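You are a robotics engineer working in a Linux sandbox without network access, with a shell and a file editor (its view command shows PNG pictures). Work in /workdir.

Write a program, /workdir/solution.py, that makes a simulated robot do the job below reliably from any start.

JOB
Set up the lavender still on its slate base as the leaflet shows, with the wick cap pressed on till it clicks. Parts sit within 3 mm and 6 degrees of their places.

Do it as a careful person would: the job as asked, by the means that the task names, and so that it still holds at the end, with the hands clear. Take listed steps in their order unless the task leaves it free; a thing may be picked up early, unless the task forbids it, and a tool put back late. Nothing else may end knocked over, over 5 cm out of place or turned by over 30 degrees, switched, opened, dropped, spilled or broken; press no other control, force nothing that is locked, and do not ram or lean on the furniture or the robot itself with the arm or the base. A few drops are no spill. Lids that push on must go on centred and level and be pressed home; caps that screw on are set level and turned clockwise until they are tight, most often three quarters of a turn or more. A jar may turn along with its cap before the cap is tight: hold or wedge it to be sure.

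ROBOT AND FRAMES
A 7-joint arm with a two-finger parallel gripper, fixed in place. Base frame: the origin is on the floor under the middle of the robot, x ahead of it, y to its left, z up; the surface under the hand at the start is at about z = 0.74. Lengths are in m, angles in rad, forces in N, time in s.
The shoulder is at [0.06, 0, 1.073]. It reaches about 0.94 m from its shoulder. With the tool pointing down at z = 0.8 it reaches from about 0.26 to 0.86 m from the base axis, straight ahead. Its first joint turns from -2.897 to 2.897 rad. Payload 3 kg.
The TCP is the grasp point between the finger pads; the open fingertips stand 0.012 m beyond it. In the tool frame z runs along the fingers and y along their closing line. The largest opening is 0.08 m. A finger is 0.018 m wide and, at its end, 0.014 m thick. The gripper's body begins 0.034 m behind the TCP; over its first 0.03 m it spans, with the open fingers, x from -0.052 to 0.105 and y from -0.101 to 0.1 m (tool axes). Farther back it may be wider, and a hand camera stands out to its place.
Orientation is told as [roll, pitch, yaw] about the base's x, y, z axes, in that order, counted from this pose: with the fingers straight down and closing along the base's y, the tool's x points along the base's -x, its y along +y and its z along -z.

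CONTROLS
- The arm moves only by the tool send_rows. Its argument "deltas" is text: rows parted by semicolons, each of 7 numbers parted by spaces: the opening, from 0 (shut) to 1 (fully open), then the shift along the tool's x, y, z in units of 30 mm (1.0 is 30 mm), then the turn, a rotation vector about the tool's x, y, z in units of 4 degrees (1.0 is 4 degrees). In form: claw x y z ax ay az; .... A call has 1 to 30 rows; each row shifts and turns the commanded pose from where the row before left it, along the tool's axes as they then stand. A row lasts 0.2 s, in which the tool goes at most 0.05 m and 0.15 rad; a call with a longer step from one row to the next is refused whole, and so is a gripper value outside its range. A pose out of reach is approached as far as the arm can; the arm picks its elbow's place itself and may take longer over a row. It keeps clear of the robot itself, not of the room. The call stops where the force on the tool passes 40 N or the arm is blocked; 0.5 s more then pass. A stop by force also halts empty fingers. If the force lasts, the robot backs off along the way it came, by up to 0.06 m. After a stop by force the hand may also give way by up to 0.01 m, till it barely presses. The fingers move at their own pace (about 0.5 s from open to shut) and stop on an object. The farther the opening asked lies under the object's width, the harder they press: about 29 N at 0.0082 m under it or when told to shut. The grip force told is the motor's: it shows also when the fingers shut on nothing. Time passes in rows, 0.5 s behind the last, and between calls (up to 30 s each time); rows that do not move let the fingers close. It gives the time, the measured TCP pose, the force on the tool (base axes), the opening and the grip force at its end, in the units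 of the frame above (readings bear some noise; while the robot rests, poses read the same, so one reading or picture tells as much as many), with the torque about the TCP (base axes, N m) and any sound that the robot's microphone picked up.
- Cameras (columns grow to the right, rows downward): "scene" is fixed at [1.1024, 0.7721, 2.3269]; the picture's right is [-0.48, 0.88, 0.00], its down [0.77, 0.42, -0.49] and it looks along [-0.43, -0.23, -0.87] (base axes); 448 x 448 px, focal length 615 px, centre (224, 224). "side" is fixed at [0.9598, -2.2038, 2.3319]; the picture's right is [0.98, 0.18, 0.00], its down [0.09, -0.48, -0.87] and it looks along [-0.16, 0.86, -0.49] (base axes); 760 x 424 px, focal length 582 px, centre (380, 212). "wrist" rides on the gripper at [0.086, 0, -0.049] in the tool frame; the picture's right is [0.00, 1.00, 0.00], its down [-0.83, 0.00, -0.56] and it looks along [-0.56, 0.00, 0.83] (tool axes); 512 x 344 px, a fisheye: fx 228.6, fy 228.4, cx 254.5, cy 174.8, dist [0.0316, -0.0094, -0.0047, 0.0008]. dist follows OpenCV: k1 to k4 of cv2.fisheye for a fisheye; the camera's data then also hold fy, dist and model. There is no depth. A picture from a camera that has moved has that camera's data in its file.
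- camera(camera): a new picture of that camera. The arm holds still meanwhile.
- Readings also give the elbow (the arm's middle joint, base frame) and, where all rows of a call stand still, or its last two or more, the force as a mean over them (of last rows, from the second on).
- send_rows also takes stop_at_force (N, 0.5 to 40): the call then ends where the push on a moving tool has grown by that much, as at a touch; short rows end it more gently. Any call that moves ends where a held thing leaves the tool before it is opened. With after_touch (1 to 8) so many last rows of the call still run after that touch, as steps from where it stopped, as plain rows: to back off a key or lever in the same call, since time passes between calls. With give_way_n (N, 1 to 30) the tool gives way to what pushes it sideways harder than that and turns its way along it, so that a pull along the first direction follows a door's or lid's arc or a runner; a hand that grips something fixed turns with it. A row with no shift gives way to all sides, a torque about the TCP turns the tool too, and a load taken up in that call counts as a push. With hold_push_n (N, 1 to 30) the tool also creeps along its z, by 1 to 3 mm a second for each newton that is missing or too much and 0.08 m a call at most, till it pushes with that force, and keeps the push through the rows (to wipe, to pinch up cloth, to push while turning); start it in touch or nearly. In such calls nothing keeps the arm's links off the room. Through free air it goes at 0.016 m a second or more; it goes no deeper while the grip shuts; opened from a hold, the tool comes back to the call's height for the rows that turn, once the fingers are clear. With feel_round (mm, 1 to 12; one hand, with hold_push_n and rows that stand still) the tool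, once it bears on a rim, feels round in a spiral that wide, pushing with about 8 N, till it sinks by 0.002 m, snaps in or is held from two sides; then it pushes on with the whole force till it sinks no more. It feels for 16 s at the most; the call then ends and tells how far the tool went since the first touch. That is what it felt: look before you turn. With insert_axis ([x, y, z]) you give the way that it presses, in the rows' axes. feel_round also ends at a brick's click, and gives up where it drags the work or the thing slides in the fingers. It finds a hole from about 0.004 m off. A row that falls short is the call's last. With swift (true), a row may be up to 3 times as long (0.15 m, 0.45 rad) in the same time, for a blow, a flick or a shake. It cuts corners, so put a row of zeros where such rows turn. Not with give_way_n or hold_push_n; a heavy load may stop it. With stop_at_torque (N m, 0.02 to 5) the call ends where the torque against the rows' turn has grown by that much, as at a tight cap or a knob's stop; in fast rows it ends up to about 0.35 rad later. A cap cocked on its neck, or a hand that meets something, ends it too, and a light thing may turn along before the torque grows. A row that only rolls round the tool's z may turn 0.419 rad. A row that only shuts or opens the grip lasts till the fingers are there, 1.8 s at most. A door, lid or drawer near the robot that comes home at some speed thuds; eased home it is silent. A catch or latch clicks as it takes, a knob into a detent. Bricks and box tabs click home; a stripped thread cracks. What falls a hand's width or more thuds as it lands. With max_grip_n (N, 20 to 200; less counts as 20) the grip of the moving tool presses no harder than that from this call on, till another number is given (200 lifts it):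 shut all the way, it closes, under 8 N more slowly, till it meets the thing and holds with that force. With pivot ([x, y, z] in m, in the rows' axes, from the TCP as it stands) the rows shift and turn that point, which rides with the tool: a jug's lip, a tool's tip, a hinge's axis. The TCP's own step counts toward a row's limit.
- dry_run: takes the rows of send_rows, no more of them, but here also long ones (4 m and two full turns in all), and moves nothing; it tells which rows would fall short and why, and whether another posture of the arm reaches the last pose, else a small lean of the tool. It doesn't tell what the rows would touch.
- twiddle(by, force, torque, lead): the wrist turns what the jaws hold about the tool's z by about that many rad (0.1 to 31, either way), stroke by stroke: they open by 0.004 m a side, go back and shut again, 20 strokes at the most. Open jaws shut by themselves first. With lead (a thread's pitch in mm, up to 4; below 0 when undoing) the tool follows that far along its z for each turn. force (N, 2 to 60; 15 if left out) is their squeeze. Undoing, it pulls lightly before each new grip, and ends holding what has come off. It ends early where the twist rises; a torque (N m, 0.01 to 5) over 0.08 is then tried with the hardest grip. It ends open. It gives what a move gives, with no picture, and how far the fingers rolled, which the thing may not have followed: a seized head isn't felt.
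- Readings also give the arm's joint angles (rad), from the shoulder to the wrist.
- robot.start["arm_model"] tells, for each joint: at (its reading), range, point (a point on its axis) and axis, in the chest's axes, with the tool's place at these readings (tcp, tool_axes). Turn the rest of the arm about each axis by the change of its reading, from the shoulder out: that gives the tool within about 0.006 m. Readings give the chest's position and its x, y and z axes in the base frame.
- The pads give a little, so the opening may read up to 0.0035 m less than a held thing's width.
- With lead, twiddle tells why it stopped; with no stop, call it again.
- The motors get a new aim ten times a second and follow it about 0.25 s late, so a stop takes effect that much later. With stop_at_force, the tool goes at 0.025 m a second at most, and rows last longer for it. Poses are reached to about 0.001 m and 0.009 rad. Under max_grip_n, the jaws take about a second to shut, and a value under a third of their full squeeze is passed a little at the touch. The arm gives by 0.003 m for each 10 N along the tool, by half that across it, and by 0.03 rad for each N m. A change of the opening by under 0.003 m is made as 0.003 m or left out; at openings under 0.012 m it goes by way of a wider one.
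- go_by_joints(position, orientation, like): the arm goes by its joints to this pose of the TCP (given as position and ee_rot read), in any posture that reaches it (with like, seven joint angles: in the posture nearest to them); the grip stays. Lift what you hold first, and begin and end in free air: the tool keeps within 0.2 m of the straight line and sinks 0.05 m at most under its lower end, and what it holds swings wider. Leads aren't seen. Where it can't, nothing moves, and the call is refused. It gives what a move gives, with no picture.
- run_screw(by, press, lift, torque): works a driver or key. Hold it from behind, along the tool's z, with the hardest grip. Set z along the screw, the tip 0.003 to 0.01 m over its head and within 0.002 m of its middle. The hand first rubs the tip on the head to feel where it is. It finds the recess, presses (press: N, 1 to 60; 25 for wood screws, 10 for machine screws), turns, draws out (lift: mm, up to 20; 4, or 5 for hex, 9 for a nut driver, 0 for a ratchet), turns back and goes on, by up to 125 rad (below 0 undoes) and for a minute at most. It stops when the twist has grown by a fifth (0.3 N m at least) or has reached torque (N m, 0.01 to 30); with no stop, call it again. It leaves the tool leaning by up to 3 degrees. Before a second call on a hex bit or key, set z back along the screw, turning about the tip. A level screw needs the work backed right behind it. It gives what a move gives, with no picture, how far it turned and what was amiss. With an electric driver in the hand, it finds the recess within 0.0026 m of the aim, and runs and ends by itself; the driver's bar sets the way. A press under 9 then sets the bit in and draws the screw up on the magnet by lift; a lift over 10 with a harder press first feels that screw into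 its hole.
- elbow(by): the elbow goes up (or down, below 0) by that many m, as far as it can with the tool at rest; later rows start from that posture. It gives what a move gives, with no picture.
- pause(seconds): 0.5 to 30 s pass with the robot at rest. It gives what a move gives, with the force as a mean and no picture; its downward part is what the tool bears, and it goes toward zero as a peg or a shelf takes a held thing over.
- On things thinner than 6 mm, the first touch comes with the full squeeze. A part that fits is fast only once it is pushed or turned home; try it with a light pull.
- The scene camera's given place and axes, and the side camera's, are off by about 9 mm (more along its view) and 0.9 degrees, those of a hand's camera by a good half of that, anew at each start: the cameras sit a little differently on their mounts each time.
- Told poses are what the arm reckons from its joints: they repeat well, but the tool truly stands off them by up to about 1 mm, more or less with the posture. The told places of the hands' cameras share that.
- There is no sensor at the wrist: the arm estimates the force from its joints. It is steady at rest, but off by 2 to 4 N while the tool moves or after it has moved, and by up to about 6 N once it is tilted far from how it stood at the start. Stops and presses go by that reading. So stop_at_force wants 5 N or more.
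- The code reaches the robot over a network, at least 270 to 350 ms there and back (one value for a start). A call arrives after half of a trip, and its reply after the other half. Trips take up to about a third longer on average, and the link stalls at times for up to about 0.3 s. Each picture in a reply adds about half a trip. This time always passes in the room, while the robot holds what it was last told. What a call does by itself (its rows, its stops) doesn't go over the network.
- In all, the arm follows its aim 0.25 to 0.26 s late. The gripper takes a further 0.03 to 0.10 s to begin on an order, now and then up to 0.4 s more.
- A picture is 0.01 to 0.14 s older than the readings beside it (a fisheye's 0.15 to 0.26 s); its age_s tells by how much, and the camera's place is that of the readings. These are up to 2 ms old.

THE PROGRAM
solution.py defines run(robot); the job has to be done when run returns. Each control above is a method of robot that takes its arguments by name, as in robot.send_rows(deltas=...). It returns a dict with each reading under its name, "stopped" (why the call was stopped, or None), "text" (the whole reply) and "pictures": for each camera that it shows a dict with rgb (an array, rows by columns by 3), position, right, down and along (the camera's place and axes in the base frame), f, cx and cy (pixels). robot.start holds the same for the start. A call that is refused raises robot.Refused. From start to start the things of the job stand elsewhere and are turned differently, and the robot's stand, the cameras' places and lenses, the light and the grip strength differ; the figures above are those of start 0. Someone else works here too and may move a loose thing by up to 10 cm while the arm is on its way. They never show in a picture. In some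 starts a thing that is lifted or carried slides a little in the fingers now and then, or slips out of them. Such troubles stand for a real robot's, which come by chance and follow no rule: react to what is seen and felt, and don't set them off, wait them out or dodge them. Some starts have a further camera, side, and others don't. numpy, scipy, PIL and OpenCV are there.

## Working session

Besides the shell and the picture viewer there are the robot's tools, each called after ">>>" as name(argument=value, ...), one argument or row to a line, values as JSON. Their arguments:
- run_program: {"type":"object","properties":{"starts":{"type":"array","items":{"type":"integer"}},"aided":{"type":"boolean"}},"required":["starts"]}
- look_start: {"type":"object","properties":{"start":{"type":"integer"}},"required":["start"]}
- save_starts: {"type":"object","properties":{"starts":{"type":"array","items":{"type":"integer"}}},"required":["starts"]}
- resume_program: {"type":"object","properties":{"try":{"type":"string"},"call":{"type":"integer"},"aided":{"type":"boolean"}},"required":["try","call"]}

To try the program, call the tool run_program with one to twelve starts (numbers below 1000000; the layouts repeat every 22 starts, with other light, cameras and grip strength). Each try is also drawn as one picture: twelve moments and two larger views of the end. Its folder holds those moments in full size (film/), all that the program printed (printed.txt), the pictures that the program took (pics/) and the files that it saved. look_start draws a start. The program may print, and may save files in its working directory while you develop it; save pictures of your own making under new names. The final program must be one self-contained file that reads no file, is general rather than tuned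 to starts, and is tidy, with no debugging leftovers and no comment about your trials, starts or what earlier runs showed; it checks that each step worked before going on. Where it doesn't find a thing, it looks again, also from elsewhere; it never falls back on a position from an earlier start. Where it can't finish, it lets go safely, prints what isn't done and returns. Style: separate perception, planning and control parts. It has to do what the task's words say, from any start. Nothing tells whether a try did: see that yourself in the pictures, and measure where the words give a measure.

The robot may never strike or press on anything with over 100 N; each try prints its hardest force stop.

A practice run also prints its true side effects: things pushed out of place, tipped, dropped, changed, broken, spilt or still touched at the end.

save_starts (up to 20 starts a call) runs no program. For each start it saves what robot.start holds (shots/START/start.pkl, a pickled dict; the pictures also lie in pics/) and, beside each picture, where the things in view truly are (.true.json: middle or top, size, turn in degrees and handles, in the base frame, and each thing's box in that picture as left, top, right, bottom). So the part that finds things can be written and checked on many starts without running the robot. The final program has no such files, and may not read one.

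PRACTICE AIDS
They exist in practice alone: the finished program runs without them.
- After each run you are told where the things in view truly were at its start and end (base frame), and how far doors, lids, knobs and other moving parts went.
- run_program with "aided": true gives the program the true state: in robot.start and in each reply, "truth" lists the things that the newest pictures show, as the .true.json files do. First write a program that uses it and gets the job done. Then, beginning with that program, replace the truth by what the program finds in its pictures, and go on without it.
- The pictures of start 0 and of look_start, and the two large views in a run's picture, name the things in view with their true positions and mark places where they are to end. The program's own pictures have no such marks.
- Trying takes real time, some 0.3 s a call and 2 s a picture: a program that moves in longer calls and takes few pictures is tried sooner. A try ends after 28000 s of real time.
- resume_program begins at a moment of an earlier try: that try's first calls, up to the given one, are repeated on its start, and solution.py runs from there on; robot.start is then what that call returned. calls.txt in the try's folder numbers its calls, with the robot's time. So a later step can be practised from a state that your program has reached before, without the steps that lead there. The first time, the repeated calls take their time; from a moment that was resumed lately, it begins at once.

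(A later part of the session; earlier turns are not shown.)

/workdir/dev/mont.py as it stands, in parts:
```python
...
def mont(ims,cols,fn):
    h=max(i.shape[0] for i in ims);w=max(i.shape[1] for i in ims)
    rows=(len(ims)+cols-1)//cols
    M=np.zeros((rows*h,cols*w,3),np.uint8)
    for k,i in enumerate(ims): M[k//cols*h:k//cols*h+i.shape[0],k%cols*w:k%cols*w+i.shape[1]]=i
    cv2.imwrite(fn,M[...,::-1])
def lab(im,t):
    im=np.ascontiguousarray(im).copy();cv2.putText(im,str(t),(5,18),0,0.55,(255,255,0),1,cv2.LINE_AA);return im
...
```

```bash
cd /workdir; cat dev/cal0.py dev/cal1.py dev/mont.py; cat dev/prof.py
```

```text
import sys;sys.path.insert(0,'dev')
from geo import *
from mont import *
from scipy.optimize import least_squares
from scipy.ndimage import map_coordinates
np.set_printoptions(precision=4,suppress=True,linewidth=160)
def corr(c,x):
    c=dict(c);M=np.array([c['right'],c['down'],c['along']],float)
    M=Rot.from_matrix(M).as_matrix()
    c['position']=np.array(c['position'])+x[:3]@M
    c['right'],c['down'],c['along']=Rot.from_rotvec(x[3:6]).as_matrix()@M
    return c
def rect(c,o,yaw,z,w,h,res):
    X,Y=np.meshgrid(np.arange(-w/2,w/2,res),np.arange(h/2,-h/2,-res))
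    P=np.stack([o[0]+X*np.cos(yaw)-Y*np.sin(yaw),o[1]+X*np.sin(yaw)+Y*np.cos(yaw),z+0*X],-1)
    m=proj(c,P).astype(np.float32)
    return cv2.remap(c['rgb'],m[...,0],m[...,1],cv2.INTER_CUBIC)
if __name__=='__main__':
    S=pickle.load(open('runs/005_start0/shots.pkl','rb'))
    mont([rect(S[i],[0.445,0.445],-np.pi/4,0.759,0.32,0.16,0.0002) for i in (1,)],1,'view/m.png')
import sys;sys.path.insert(0,'dev')
from cal0 import *
S=pickle.load(open('runs/005_start0/shots.pkl','rb'))[:12]
def holes(o,yaw,z,d=0.073,r=0.048):
    L=np.array([[s*d+r*np.cos(a),r*np.sin(a)] for s in(-1,1) for a in np.radians([90,210,330])])
    c,s=np.cos(yaw),np.sin(yaw)
    return np.c_[o+L@np.array([[c,s],[-s,c]]),np.full(6,z)]
def samp(c,P):
    m=proj(c,P);g=c['rgb'].astype(float).mean(2)
    return map_coordinates(g,[m[...,1],m[...,0]],order=3,mode='nearest')
def findhole(c,P):
    res=0.0004
    X,Y=np.meshgrid(np.arange(-45,46)*res,np.arange(-45,46)*res)
    im=samp(c,P+np.stack([X,Y,0*X],-1)).astype(np.float32)
    r=np.hypot(X,Y)[20:-20,20:-20]
    T=((r>0.0042)&(r<0.0077)).astype(np.float32)
    m=cv2.matchTemplate(im,T,cv2.TM_CCOEFF_NORMED);j,i=np.unravel_index(m.argmax(),m.shape)
    if m.max()<0.7: return None
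    Q=P+np.array([i-20,j-20,0])*res
    a=np.linspace(0,2*np.pi,32,endpoint=False);D=np.c_[np.cos(a),np.sin(a),0*a]
    for _ in range(3):
        rr=np.arange(0.006,0.0105,0.0001)
        v=samp(c,Q+D[:,None]*rr[None,:,None]);g=np.maximum(-np.diff(v,axis=1),0)**3
        e=(g*(rr[1:]-0.00005)).sum(1)/(g.sum(1)+1e-9)
        A=np.c_[D[:,:2],np.ones(32)];s=np.linalg.lstsq(A,e,rcond=None)[0];Q=Q+[s[0],s[1],0]
    if (A@s-e).std()>0.0003: return None
    return proj(c,Q),s[2]
x=np.zeros(6);H=holes(np.array([0.446,0.445]),-np.pi/4,0.757)
for it in range(3):
    obs=[]
    for i,c in enumerate(S):
        for k in range(6):
            px=proj(corr(c,x),H[k])
            if not(10<px[0]<502 and 10<px[1]<334): continue
            f=findhole(corr(c,x),H[k])
            if f: obs.append((i,k,f[0],f[1]))
    def res(p):
        C=[corr(c,p[:6]) for c in S];Hh=p[6:].reshape(6,3)
        return np.concatenate([proj(C[i],Hh[k])-px for i,k,px,_ in obs])
    s=least_squares(res,np.r_[x,H.ravel()],x_scale=1e-3);x=s.x[:6];H=s.x[6:].reshape(6,3)
    print(len(obs),s.fun.std(),x,np.mean([o[3] for o in obs]))
print(H)
R=s.fun.reshape(-1,2)
for i in range(12): 
    m=[o[0]==i for o in obs];print(i,sum(m),R[m].mean(0),R[m].std(0))
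print(np.linalg.norm(H[:3].mean(0)-H[3:].mean(0)),[np.linalg.norm(H[k]-H[k//3*3:k//3*3+3].mean(0)) for k in range(6)],H.mean(0))
c=corr(S[2],x)
print('cam in tool',(c['position']-S[2]['tcp'])@S[2]['R'],np.array([c['right'],c['down'],c['along']])@S[2]['R'])
np.save('dev/x0.npy',x)
for c in S: print(((np.array(c['position'])-c['tcp'])@c['R']*1000).round(2), np.degrees(Rot.from_matrix(np.array([c['right'],c['down'],c['along']])@c['R']@np.array([[0,1,0],[-0.8265,0,-0.563],[-0.563,0,0.8265]]).T).as_rotvec()).round(3))
import sys,pickle,cv2,numpy as np
def mont(ims,cols,fn):
    h=max(i.shape[0] for i in ims);w=max(i.shape[1] for i in ims)
    rows=(len(ims)+cols-1)//cols
    M=np.zeros((rows*h,cols*w,3),np.uint8)
    for k,i in enumerate(ims): M[k//cols*h:k//cols*h+i.shape[0],k%cols*w:k%cols*w+i.shape[1]]=i
    cv2.imwrite(fn,M[...,::-1])
def lab(im,t):
    im=np.ascontiguousarray(im).copy();cv2.putText(im,str(t),(5,18),0,0.55,(255,255,0),1,cv2.LINE_AA);return im
if __name__=='__main__':
    S=pickle.load(open(sys.argv[1],'rb'));a,b=int(sys.argv[2]),int(sys.argv[3])
    mont([lab(c['rgb'],f"{i} {c['tag']}") for i,c in list(enumerate(S))[a:b]],3,'view/m.png')
import sys;sys.path.insert(0,'dev')
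from cal0 import *
S=pickle.load(open('runs/005_start0/shots.pkl','rb'));x=np.load('dev/x0.npy')
S=[corr(c,x) for c in S]
for c in S: c['position']=c['position']-[0.00055,0.0018,0.0004]
def side(c,o,w,z0,z1,res,u=None):
    # resample on the vertical plane through o that faces the camera
    d=np.array(o)-c['position'][:2];d/=np.linalg.norm(d)
    if u is None: u=np.array([d[1],-d[0]])
    X,Z=np.meshgrid(np.arange(-w,w,res),np.arange(z1,z0,-res))
    P=np.stack([o[0]+X*u[0],o[1]+X*u[1],0.74+Z],-1)
    m=proj(c,P).astype(np.float32)
    im=cv2.remap(c['rgb'],m[...,0],m[...,1],cv2.INTER_CUBIC)
    im=(255*(im/255.)**0.7).astype(np.uint8)
    ov=im.copy()
    for k in range(-200,200,5):
        px=int(round((k/1000+w)/res));py=int(round((z1-k/1000)/res))
        col=(0,255,255) if k%10==0 else (0,120,120)
        cv2.line(ov,(px,0),(px,9999),col,1);cv2.line(ov,(0,py),(9999,py),col,1)
    im=cv2.addWeighted(im,0.8,ov,0.2,0)
    for k in range(-200,200,10):
        px=int(round((k/1000+w)/res));py=int(round((z1-k/1000)/res))
        cv2.putText(im,str(k),(px-8,12),0,0.4,(255,255,0),1);cv2.putText(im,str(k),(0,py+4),0,0.4,(255,255,0),1)
    return im
if __name__=='__main__':
    mont([side(S[14],[0.347,0.274],0.035,-0.012,0.058,0.0001),side(S[17],[0.382,0.338],0.035,-0.012,0.058,0.0001),side(S[23],[0.206,0.572],0.035,-0.012,0.058,0.0001),side(S[38],[0.443,0.265],0.035,-0.012,0.058,0.0001),side(S[47],[0.773,0.174],0.035,-0.006,0.064,0.0001),side(S[26],[0.125,0.537],0.035,0.015,0.085,0.0001)],3,'view/m.png')
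```

```bash
cd /workdir; python dev/mont.py runs/007_start3/shots.pkl 0 12; python - <<'E'
import pickle
S=pickle.load(open('runs/007_start3/shots.pkl','rb'))
print(S[0].keys())
for t in S[2]['truth']: print(t)
E
```

```text
dict_keys(['position', 'right', 'down', 'along', 'f', 'cx', 'cy', 'fy', 'dist', 'model', 'age_s', 'rgb', 'tag', 'tcp', 'R', 'truth', 'width'])
{'name': 'slate base', 'centre': [0.429, 0.462, 0.751], 'size': [0.3, 0.14, 0.022], 'yaw': -48.0, 'tilt': 0, 'foot_top_z': [0.74, 0.762]}
{'name': 'iron leg', 'centre': [0.128, 0.525, 0.785], 'size': [0.014, 0.014, 0.072], 'yaw': -46.0, 'tilt': 0, 'foot_top_z': [0.749, 0.821]}
{'name': 'iron leg', 'centre': [0.156, 0.496, 0.785], 'size': [0.014, 0.014, 0.072], 'yaw': -46.0, 'tilt': 0, 'foot_top_z': [0.749, 0.821]}
{'name': 'iron leg', 'centre': [0.184, 0.467, 0.785], 'size': [0.014, 0.014, 0.072], 'yaw': -46.0, 'tilt': 0, 'foot_top_z': [0.749, 0.821]}
{'name': 'iron leg', 'centre': [0.16, 0.556, 0.785], 'size': [0.014, 0.014, 0.072], 'yaw': -46.0, 'tilt': 0, 'foot_top_z': [0.749, 0.821]}
{'name': 'iron leg', 'centre': [0.188, 0.527, 0.785], 'size': [0.014, 0.014, 0.072], 'yaw': -46.0, 'tilt': 0, 'foot_top_z': [0.749, 0.821]}
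{'name': 'iron leg', 'centre': [0.215, 0.498, 0.785], 'size': [0.014, 0.014, 0.072], 'yaw': -46.0, 'tilt': 0, 'foot_top_z': [0.749, 0.821]}
{'name': 'trivet ring', 'centre': [0.229, 0.648, 0.747], 'size': [0.103, 0.109, 0.014], 'yaw': -42.0, 'tilt': 0, 'foot_top_z': [0.74, 0.754]}
{'name': 'trivet ring', 'centre': [0.023, 0.658, 0.747], 'size': [0.103, 0.109, 0.014], 'yaw': -162.0, 'tilt': 0, 'foot_top_z': [0.74, 0.754]}
{'name': 'spirit burner', 'centre': [0.536, 0.624, 0.755], 'size': [0.04, 0.04, 0.029], 'yaw': -99.0, 'tilt': 0, 'foot_top_z': [0.74, 0.769]}
{'name': 'small beaker', 'centre': [0.482, 0.584, 0.761], 'size': [0.04, 0.04, 0.042], 'yaw': 55.0, 'tilt': 0, 'foot_top_z': [0.74, 0.782]}
{'name': 'copper boiler', 'centre': [0.593, 0.291, 0.777], 'size': [0.108, 0.108, 0.074], 'yaw': 151.0, 'tilt': 0, 'foot_top_z': [0.74, 0.814]}
{'name': 'copper column', 'centre': [0.373, 0.316, 0.766], 'size': [0.056, 0.056, 0.052], 'yaw': -149.0, 'tilt': 0, 'foot_top_z': [0.74, 0.792]}
{'name': 'lavender cartridge', 'centre': [0.661, 0.411, 0.753], 'size': [0.044, 0.044, 0.026], 'yaw': -177.0, 'tilt': 0, 'foot_top_z': [0.74, 0.766]}
{'name': 'onion head', 'centre': [0.492, 0.125, 0.77], 'size': [0.06, 0.06, 0.06], 'yaw': -79.0, 'tilt': 0, 'foot_top_z': [0.74, 0.8]}
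{'name': 'cooling bucket', 'centre': [0.682, 0.031, 0.775], 'size': [0.102, 0.102, 0.07], 'yaw': -144.0, 'tilt': 0, 'foot_top_z': [0.74, 0.81]}
```

View /workdir/view/m.png

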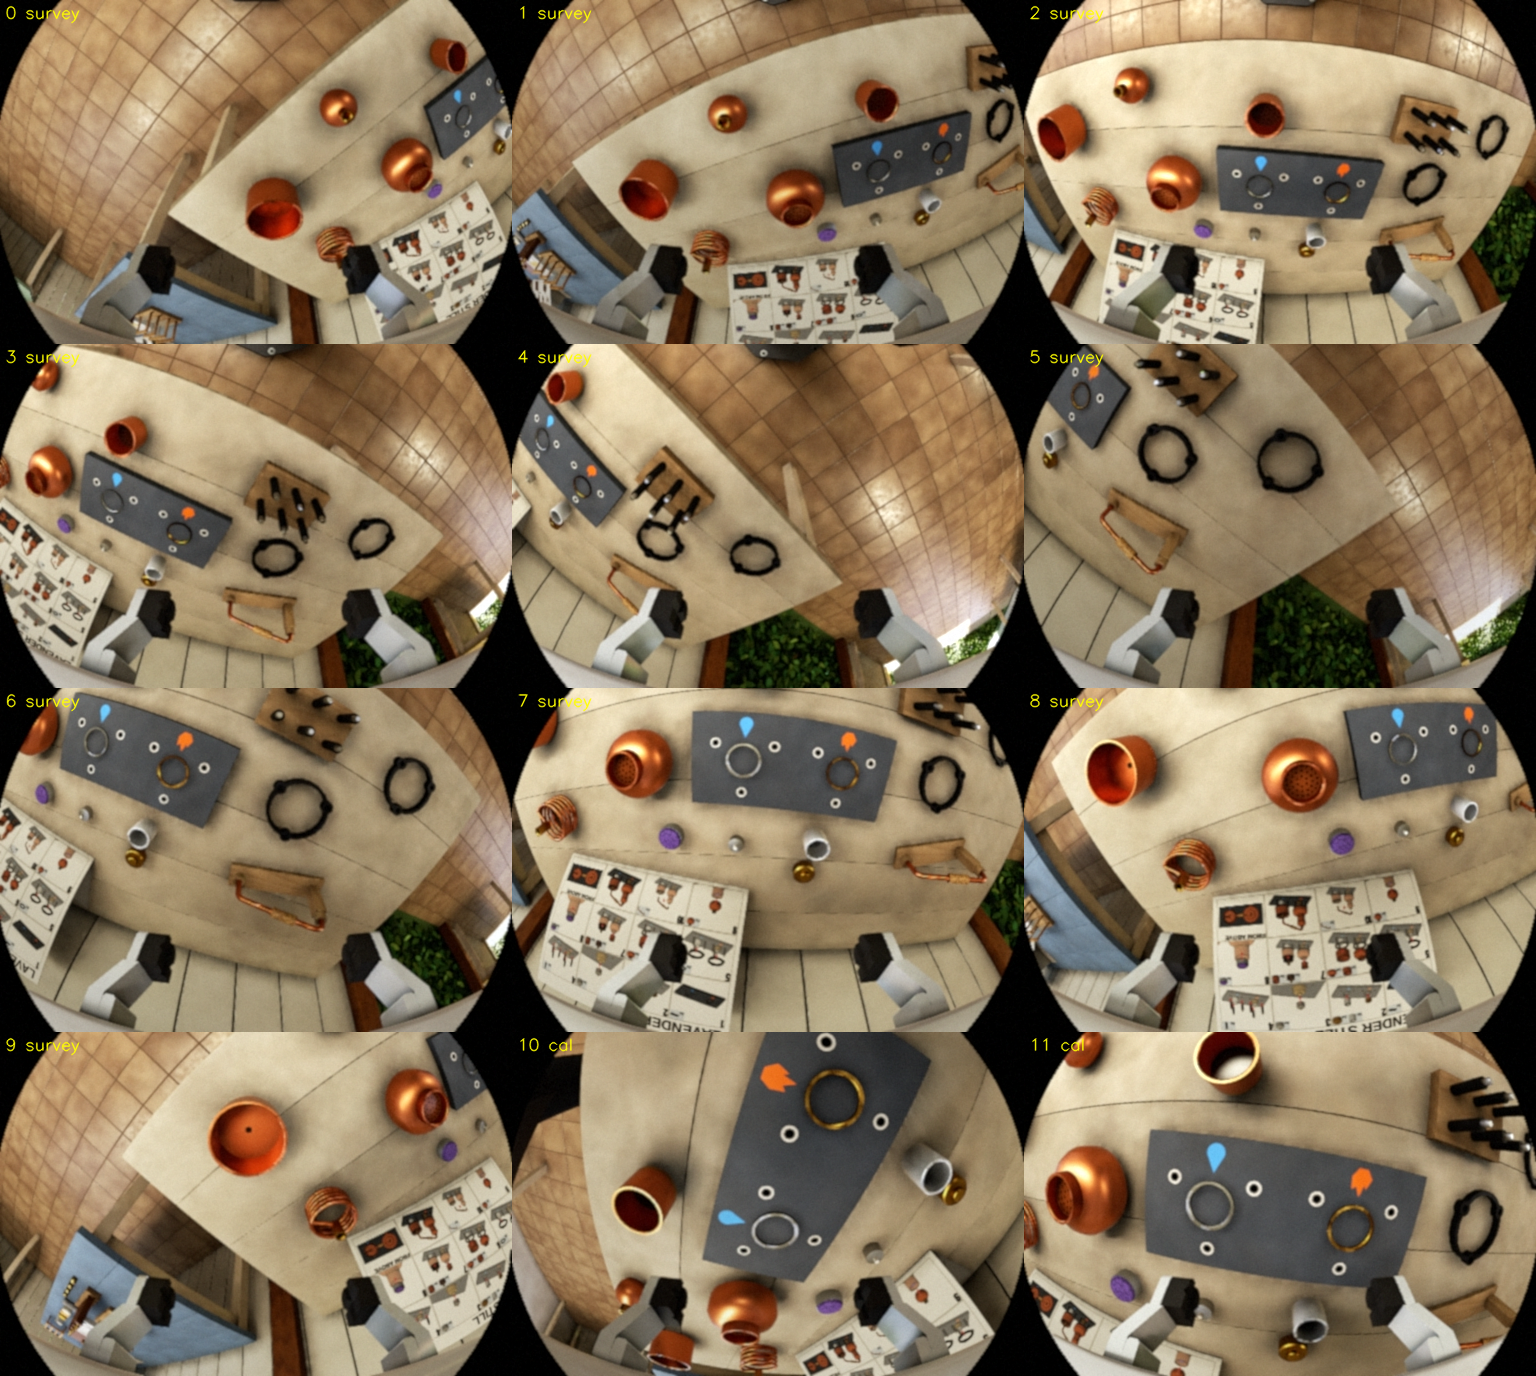

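```bash
cd /workdir; python - <<'E'
import pickle,json,glob
S=pickle.load(open('runs/005_start0/shots.pkl','rb'))
T={}
for c in S:
    for t in c['truth'] or []: T[(t['name'],tuple(t['centre']))]=t
for k,t in sorted(T.items()): print(t['name'],t['centre'],t['size'],t['yaw'],t['foot_top_z'],{a:b for a,b in t.items() if a not in('name','centre','size','yaw','foot_top_z','tilt')})
print(S[3]['tcp'],S[3]['position'],S[3]['right'])
E
python - <<'E'
import sys;sys.path.insert(0,'dev')
from prof import *
import importlib.util
E
cat > dev/p2.py <<'E'
import sys;sys.path.insert(0,'dev')
import importlib.util
sp=importlib.util.spec_from_file_location('pr','dev/prof.py');pr=importlib.util.module_from_spec(sp);sp.loader.exec_module(pr)
from mont import *
S=pr.S
mont([lab(cv2.resize(S[i]['rgb'][:260,86:426],None,fx=1.5,fy=1.5,interpolation=cv2.INTER_CUBIC),i) for i in (39,40,41,42,43,44,48,49,50)],3,'view/m.png')
E
python dev/p2.py
```

```text
cooling bucket [0.562, 0.043, 0.775] [0.102, 0.102, 0.07] 105.0 [0.74, 0.81] {}
copper boiler [0.595, 0.241, 0.777] [0.108, 0.108, 0.074] -44.0 [0.74, 0.814] {}
copper column [0.443, 0.265, 0.766] [0.056, 0.056, 0.052] -130.0 [0.74, 0.792] {}
copper column [0.447, 0.265, 0.766] [0.056, 0.056, 0.052] -130.0 [0.74, 0.792] {}
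iron leg [0.066, 0.529, 0.785] [0.014, 0.014, 0.072] -40.0 [0.749, 0.821] {}
iron leg [0.094, 0.563, 0.785] [0.014, 0.014, 0.072] -40.0 [0.749, 0.821] {}
iron leg [0.097, 0.503, 0.785] [0.014, 0.014, 0.072] -40.0 [0.749, 0.821] {}
iron leg [0.125, 0.537, 0.785] [0.014, 0.014, 0.072] -40.0 [0.749, 0.821] {}
iron leg [0.126, 0.536, 0.785] [0.014, 0.014, 0.072] -40.0 [0.749, 0.822] {}
iron leg [0.128, 0.478, 0.785] [0.014, 0.014, 0.072] -40.0 [0.749, 0.821] {}
iron leg [0.156, 0.512, 0.785] [0.014, 0.014, 0.072] -40.0 [0.749, 0.821] {}
lavender cartridge [0.382, 0.338, 0.753] [0.044, 0.044, 0.026] -99.0 [0.74, 0.766] {}
onion head [0.773, 0.174, 0.77] [0.06, 0.06, 0.06] -69.0 [0.74, 0.8] {}
slate base [0.445, 0.445, 0.751] [0.3, 0.14, 0.022] -45.0 [0.74, 0.762] {}
small beaker [0.275, 0.413, 0.761] [0.04, 0.04, 0.042] -58.0 [0.74, 0.782] {}
spirit burner [0.347, 0.274, 0.755] [0.04, 0.04, 0.029] -140.0 [0.74, 0.769] {}
trivet ring [0.167, 0.676, 0.747] [0.103, 0.109, 0.014] -53.0 [0.74, 0.754] {}
trivet ring [0.57, 0.557, 0.747] [0.103, 0.109, 0.014] -56.0 [0.74, 0.754] {}
[0.4071 0.4808 0.8589] [0.3474 0.4212 0.9085] [-0.7141  0.7    -0.0062]
```

View /workdir/view/m.png

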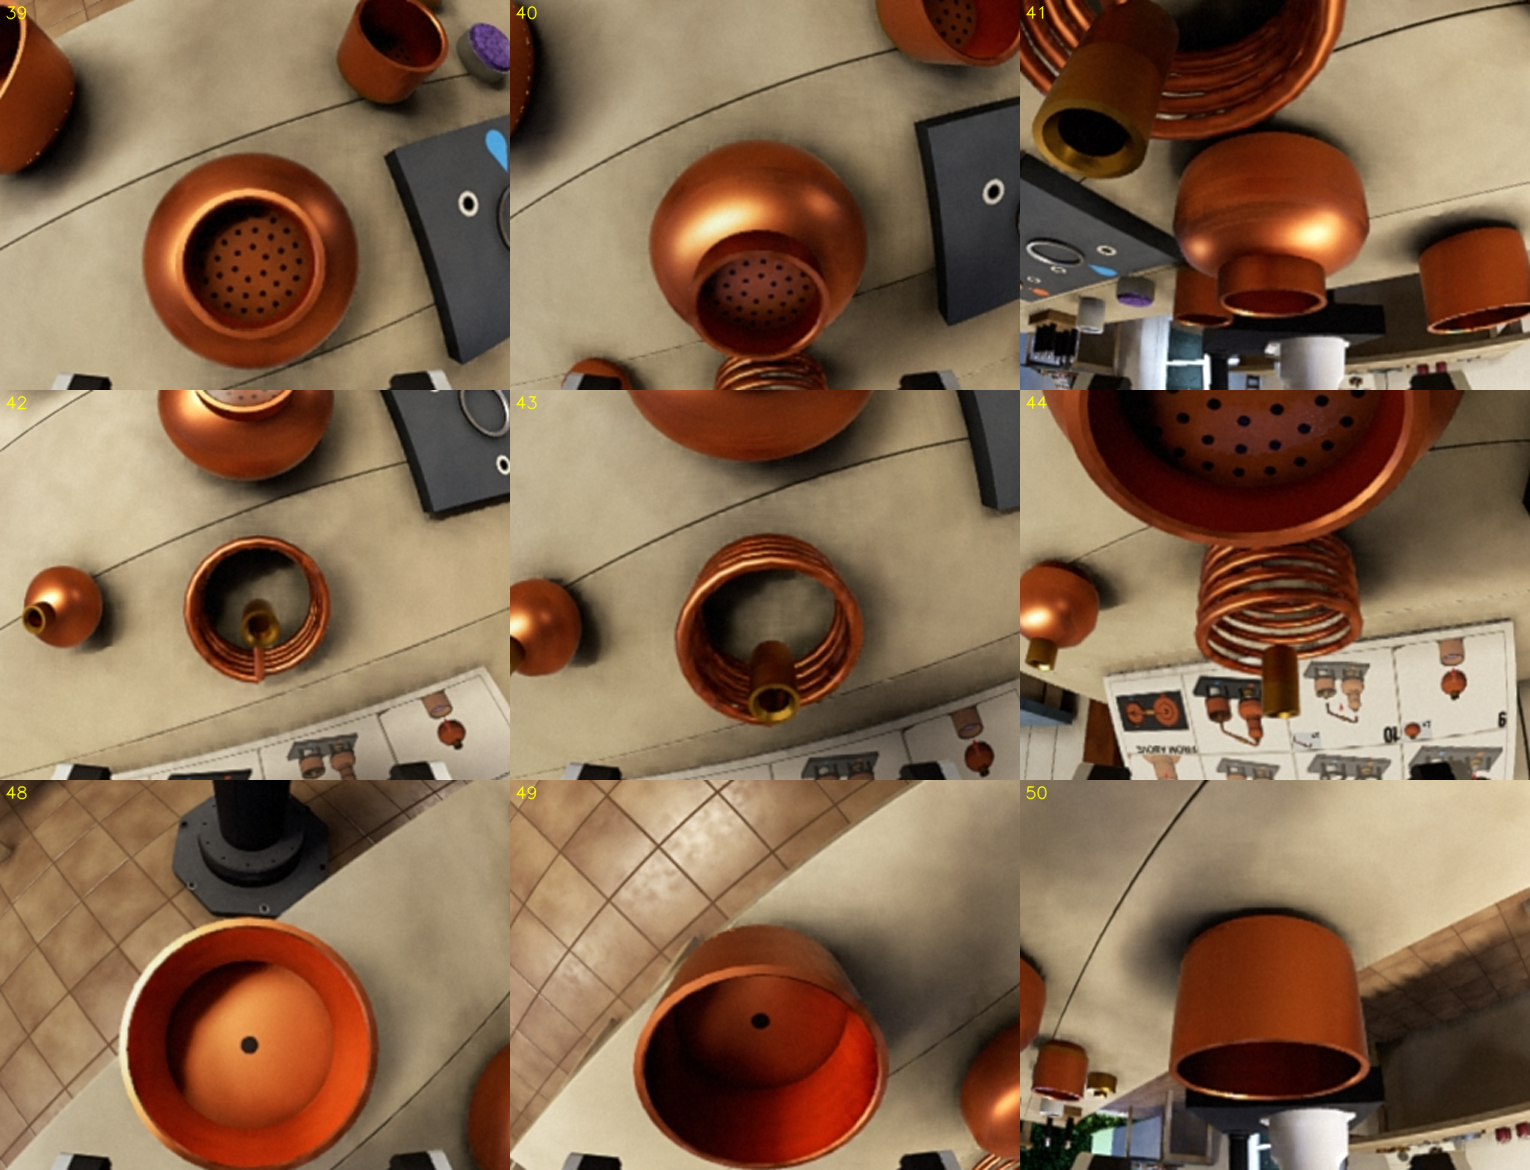

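```bash
cd /workdir; cat > dev/p2.py <<'E'
import sys;sys.path.insert(0,'dev')
import importlib.util
sp=importlib.util.spec_from_file_location('pr','dev/prof.py');pr=importlib.util.module_from_spec(sp);sp.loader.exec_module(pr)
from mont import *
S=pr.S
mont([lab(cv2.resize(S[i]['rgb'][20:260,126:386],None,fx=1.9,fy=1.9,interpolation=cv2.INTER_CUBIC)[::-1,::-1],i) for i in (30,31,32,27,28,29,38,47,26)],3,'view/m.png')
E
python dev/p2.py
```

```text
(no output)
```

View /workdir/view/m.png

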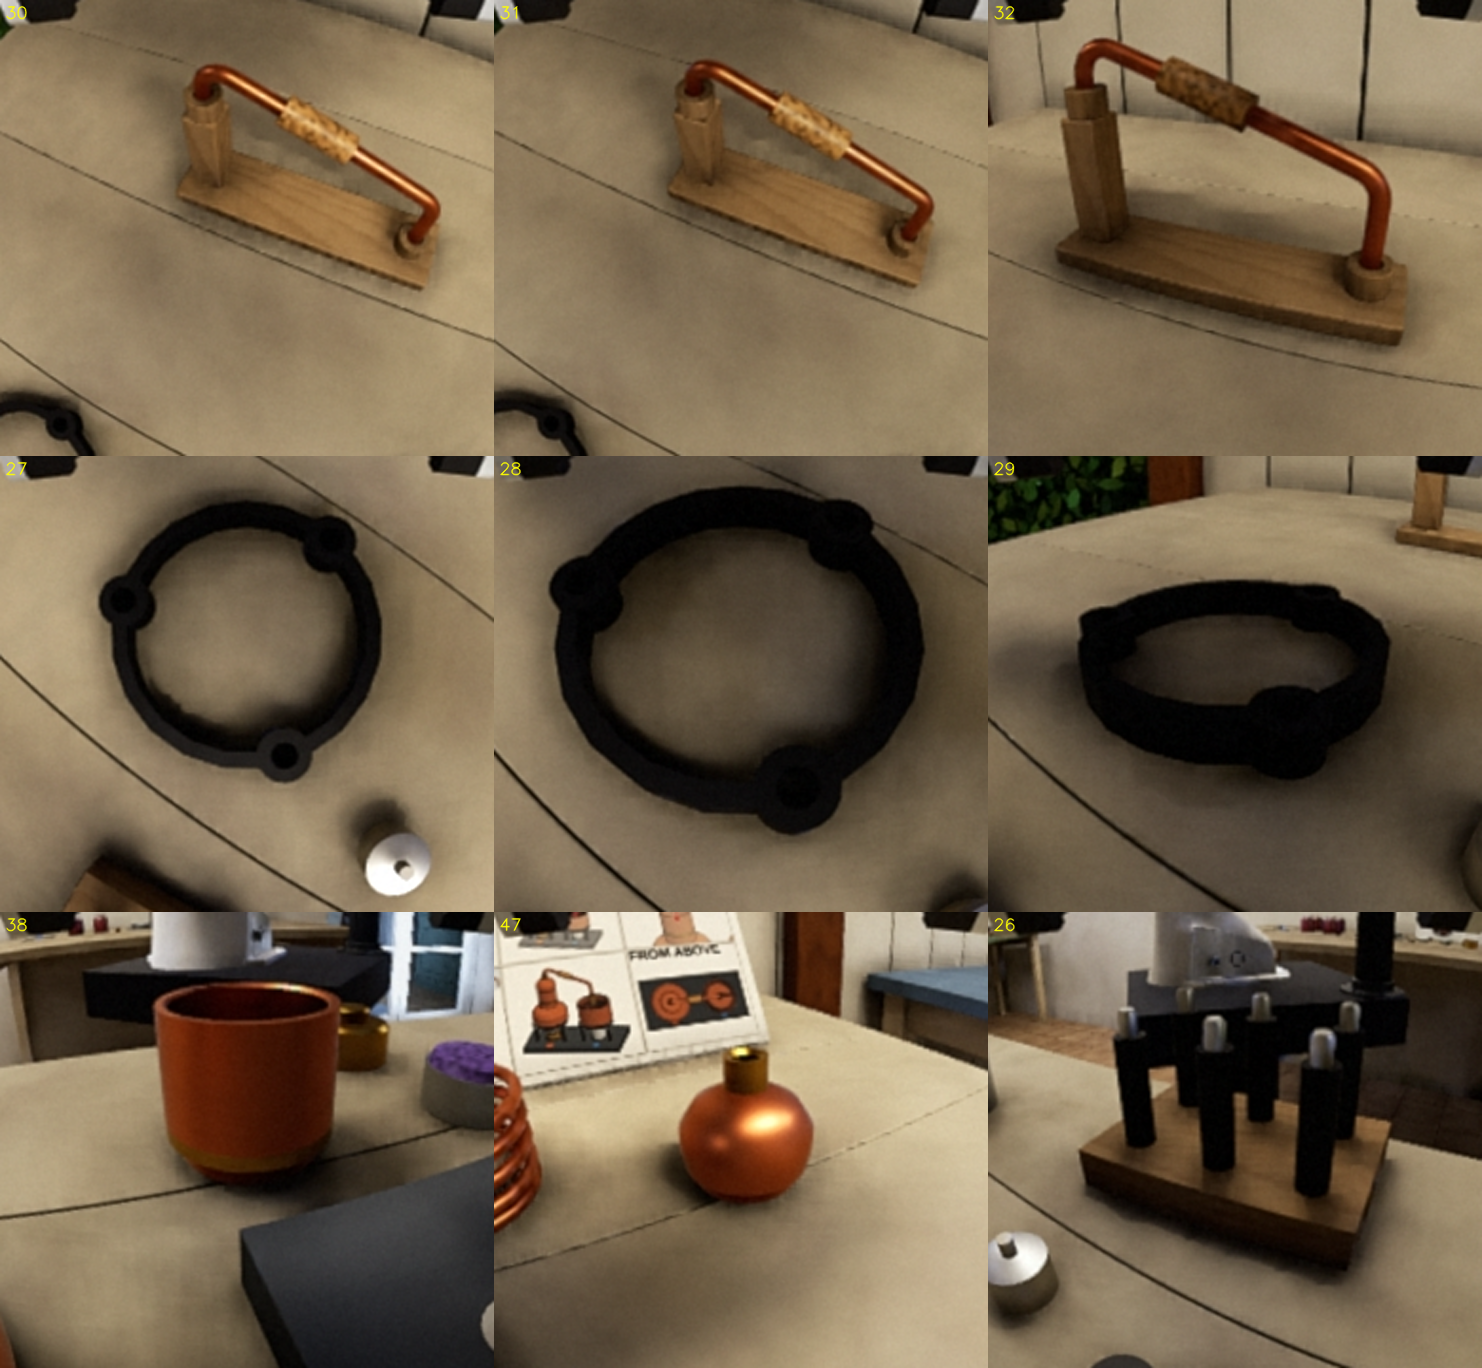

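```bash
mkdir -p /workdir/dev/src; cd /workdir; cat > dev/src/a_base.py <<'E'
"""Sets up the lavender still on its slate base, step by step as the leaflet shows.

The parts of this file: geometry, models of the things, perception (hand camera only),
planning, control, and the job itself. Poses are 4 x 4 matrices; lengths are in m
unless a table says mm.
"""
import itertools

import cv2
import numpy as np
from scipy import ndimage
from scipy.optimize import least_squares
from scipy.spatial import cKDTree
from scipy.spatial.transform import Rotation

MM = 0.001
UP = np.array([0.0, 0.0, 1.0])


# ======================================================================================
# Geometry
# ======================================================================================

def pose(position=(0, 0, 0), rotvec=(0, 0, 0)):
    result = np.eye(4)
    result[:3, :3] = Rotation.from_rotvec(rotvec).as_matrix()
    result[:3, 3] = position
    return result


def upright(position, yaw=0.0):
    return pose(position, (0, 0, yaw))


def inverse(frame):
    result = np.eye(4)
    result[:3, :3] = frame[:3, :3].T
    result[:3, 3] = -frame[:3, 3] @ frame[:3, :3]
    return result


def apply(frame, points):
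    return np.asarray(points) @ frame[:3, :3].T + frame[:3, 3]


def shifted(frame, shift):
    result = frame.copy()
    result[:3, 3] += shift
    return result


def raised(frame, height):
    return shifted(frame, height * UP)


def rotvec_of(frame):
    return Rotation.from_matrix(frame[:3, :3]).as_rotvec()


def yaw_of(frame):
    return np.arctan2(frame[1, 0] - frame[0, 1], frame[0, 0] + frame[1, 1])


def tilt_of(frame):
    return np.arccos(np.clip(frame[2, 2], -1, 1))


def gap(first, second):
    return np.linalg.norm(first[:3, 3] - second[:3, 3])


def level_gap(first, second):
    return np.linalg.norm(first[:2, 3] - second[:2, 3])


def wrapped(angle, period=2 * np.pi):
    return (angle + period / 2) % period - period / 2


def unit(vectors):
    return vectors / np.maximum(np.linalg.norm(vectors, axis=-1, keepdims=True), 1e-12)


def heading(angle):
    return np.stack([np.cos(angle), np.sin(angle), np.zeros_like(angle)], -1)


def grid(*axes):
    return np.stack(np.meshgrid(*axes, indexing="ij"), -1)

E
cat > dev/src/b_shapes.py <<'E'

# ======================================================================================
# Models of the things
# ======================================================================================

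SPACING = 2.5 * MM


class Lathe:
    """A body of revolution about an upright axis.

    The outline is in mm: (radius, height) corners, anticlockwise, with the name of a
    colour before the first corner and wherever the colour changes.
    """

    def __init__(self, *outline, at=(0, 0)):
        self.origin = np.array([*at, 0]) * MM
        corners, paints = [], []
        for item in outline:
            if isinstance(item, str):
                paints[-1:] = [item]
            else:
                corners.append(np.array(item) * MM)
                paints.append(paints[-1])
        corners, paints = np.array(corners), paints[1:]
        paints = [outline[0]] + paints if len(paints) < len(corners) else paints
        self._build(corners, paints)

E
echo
```

```text
(no output)
```

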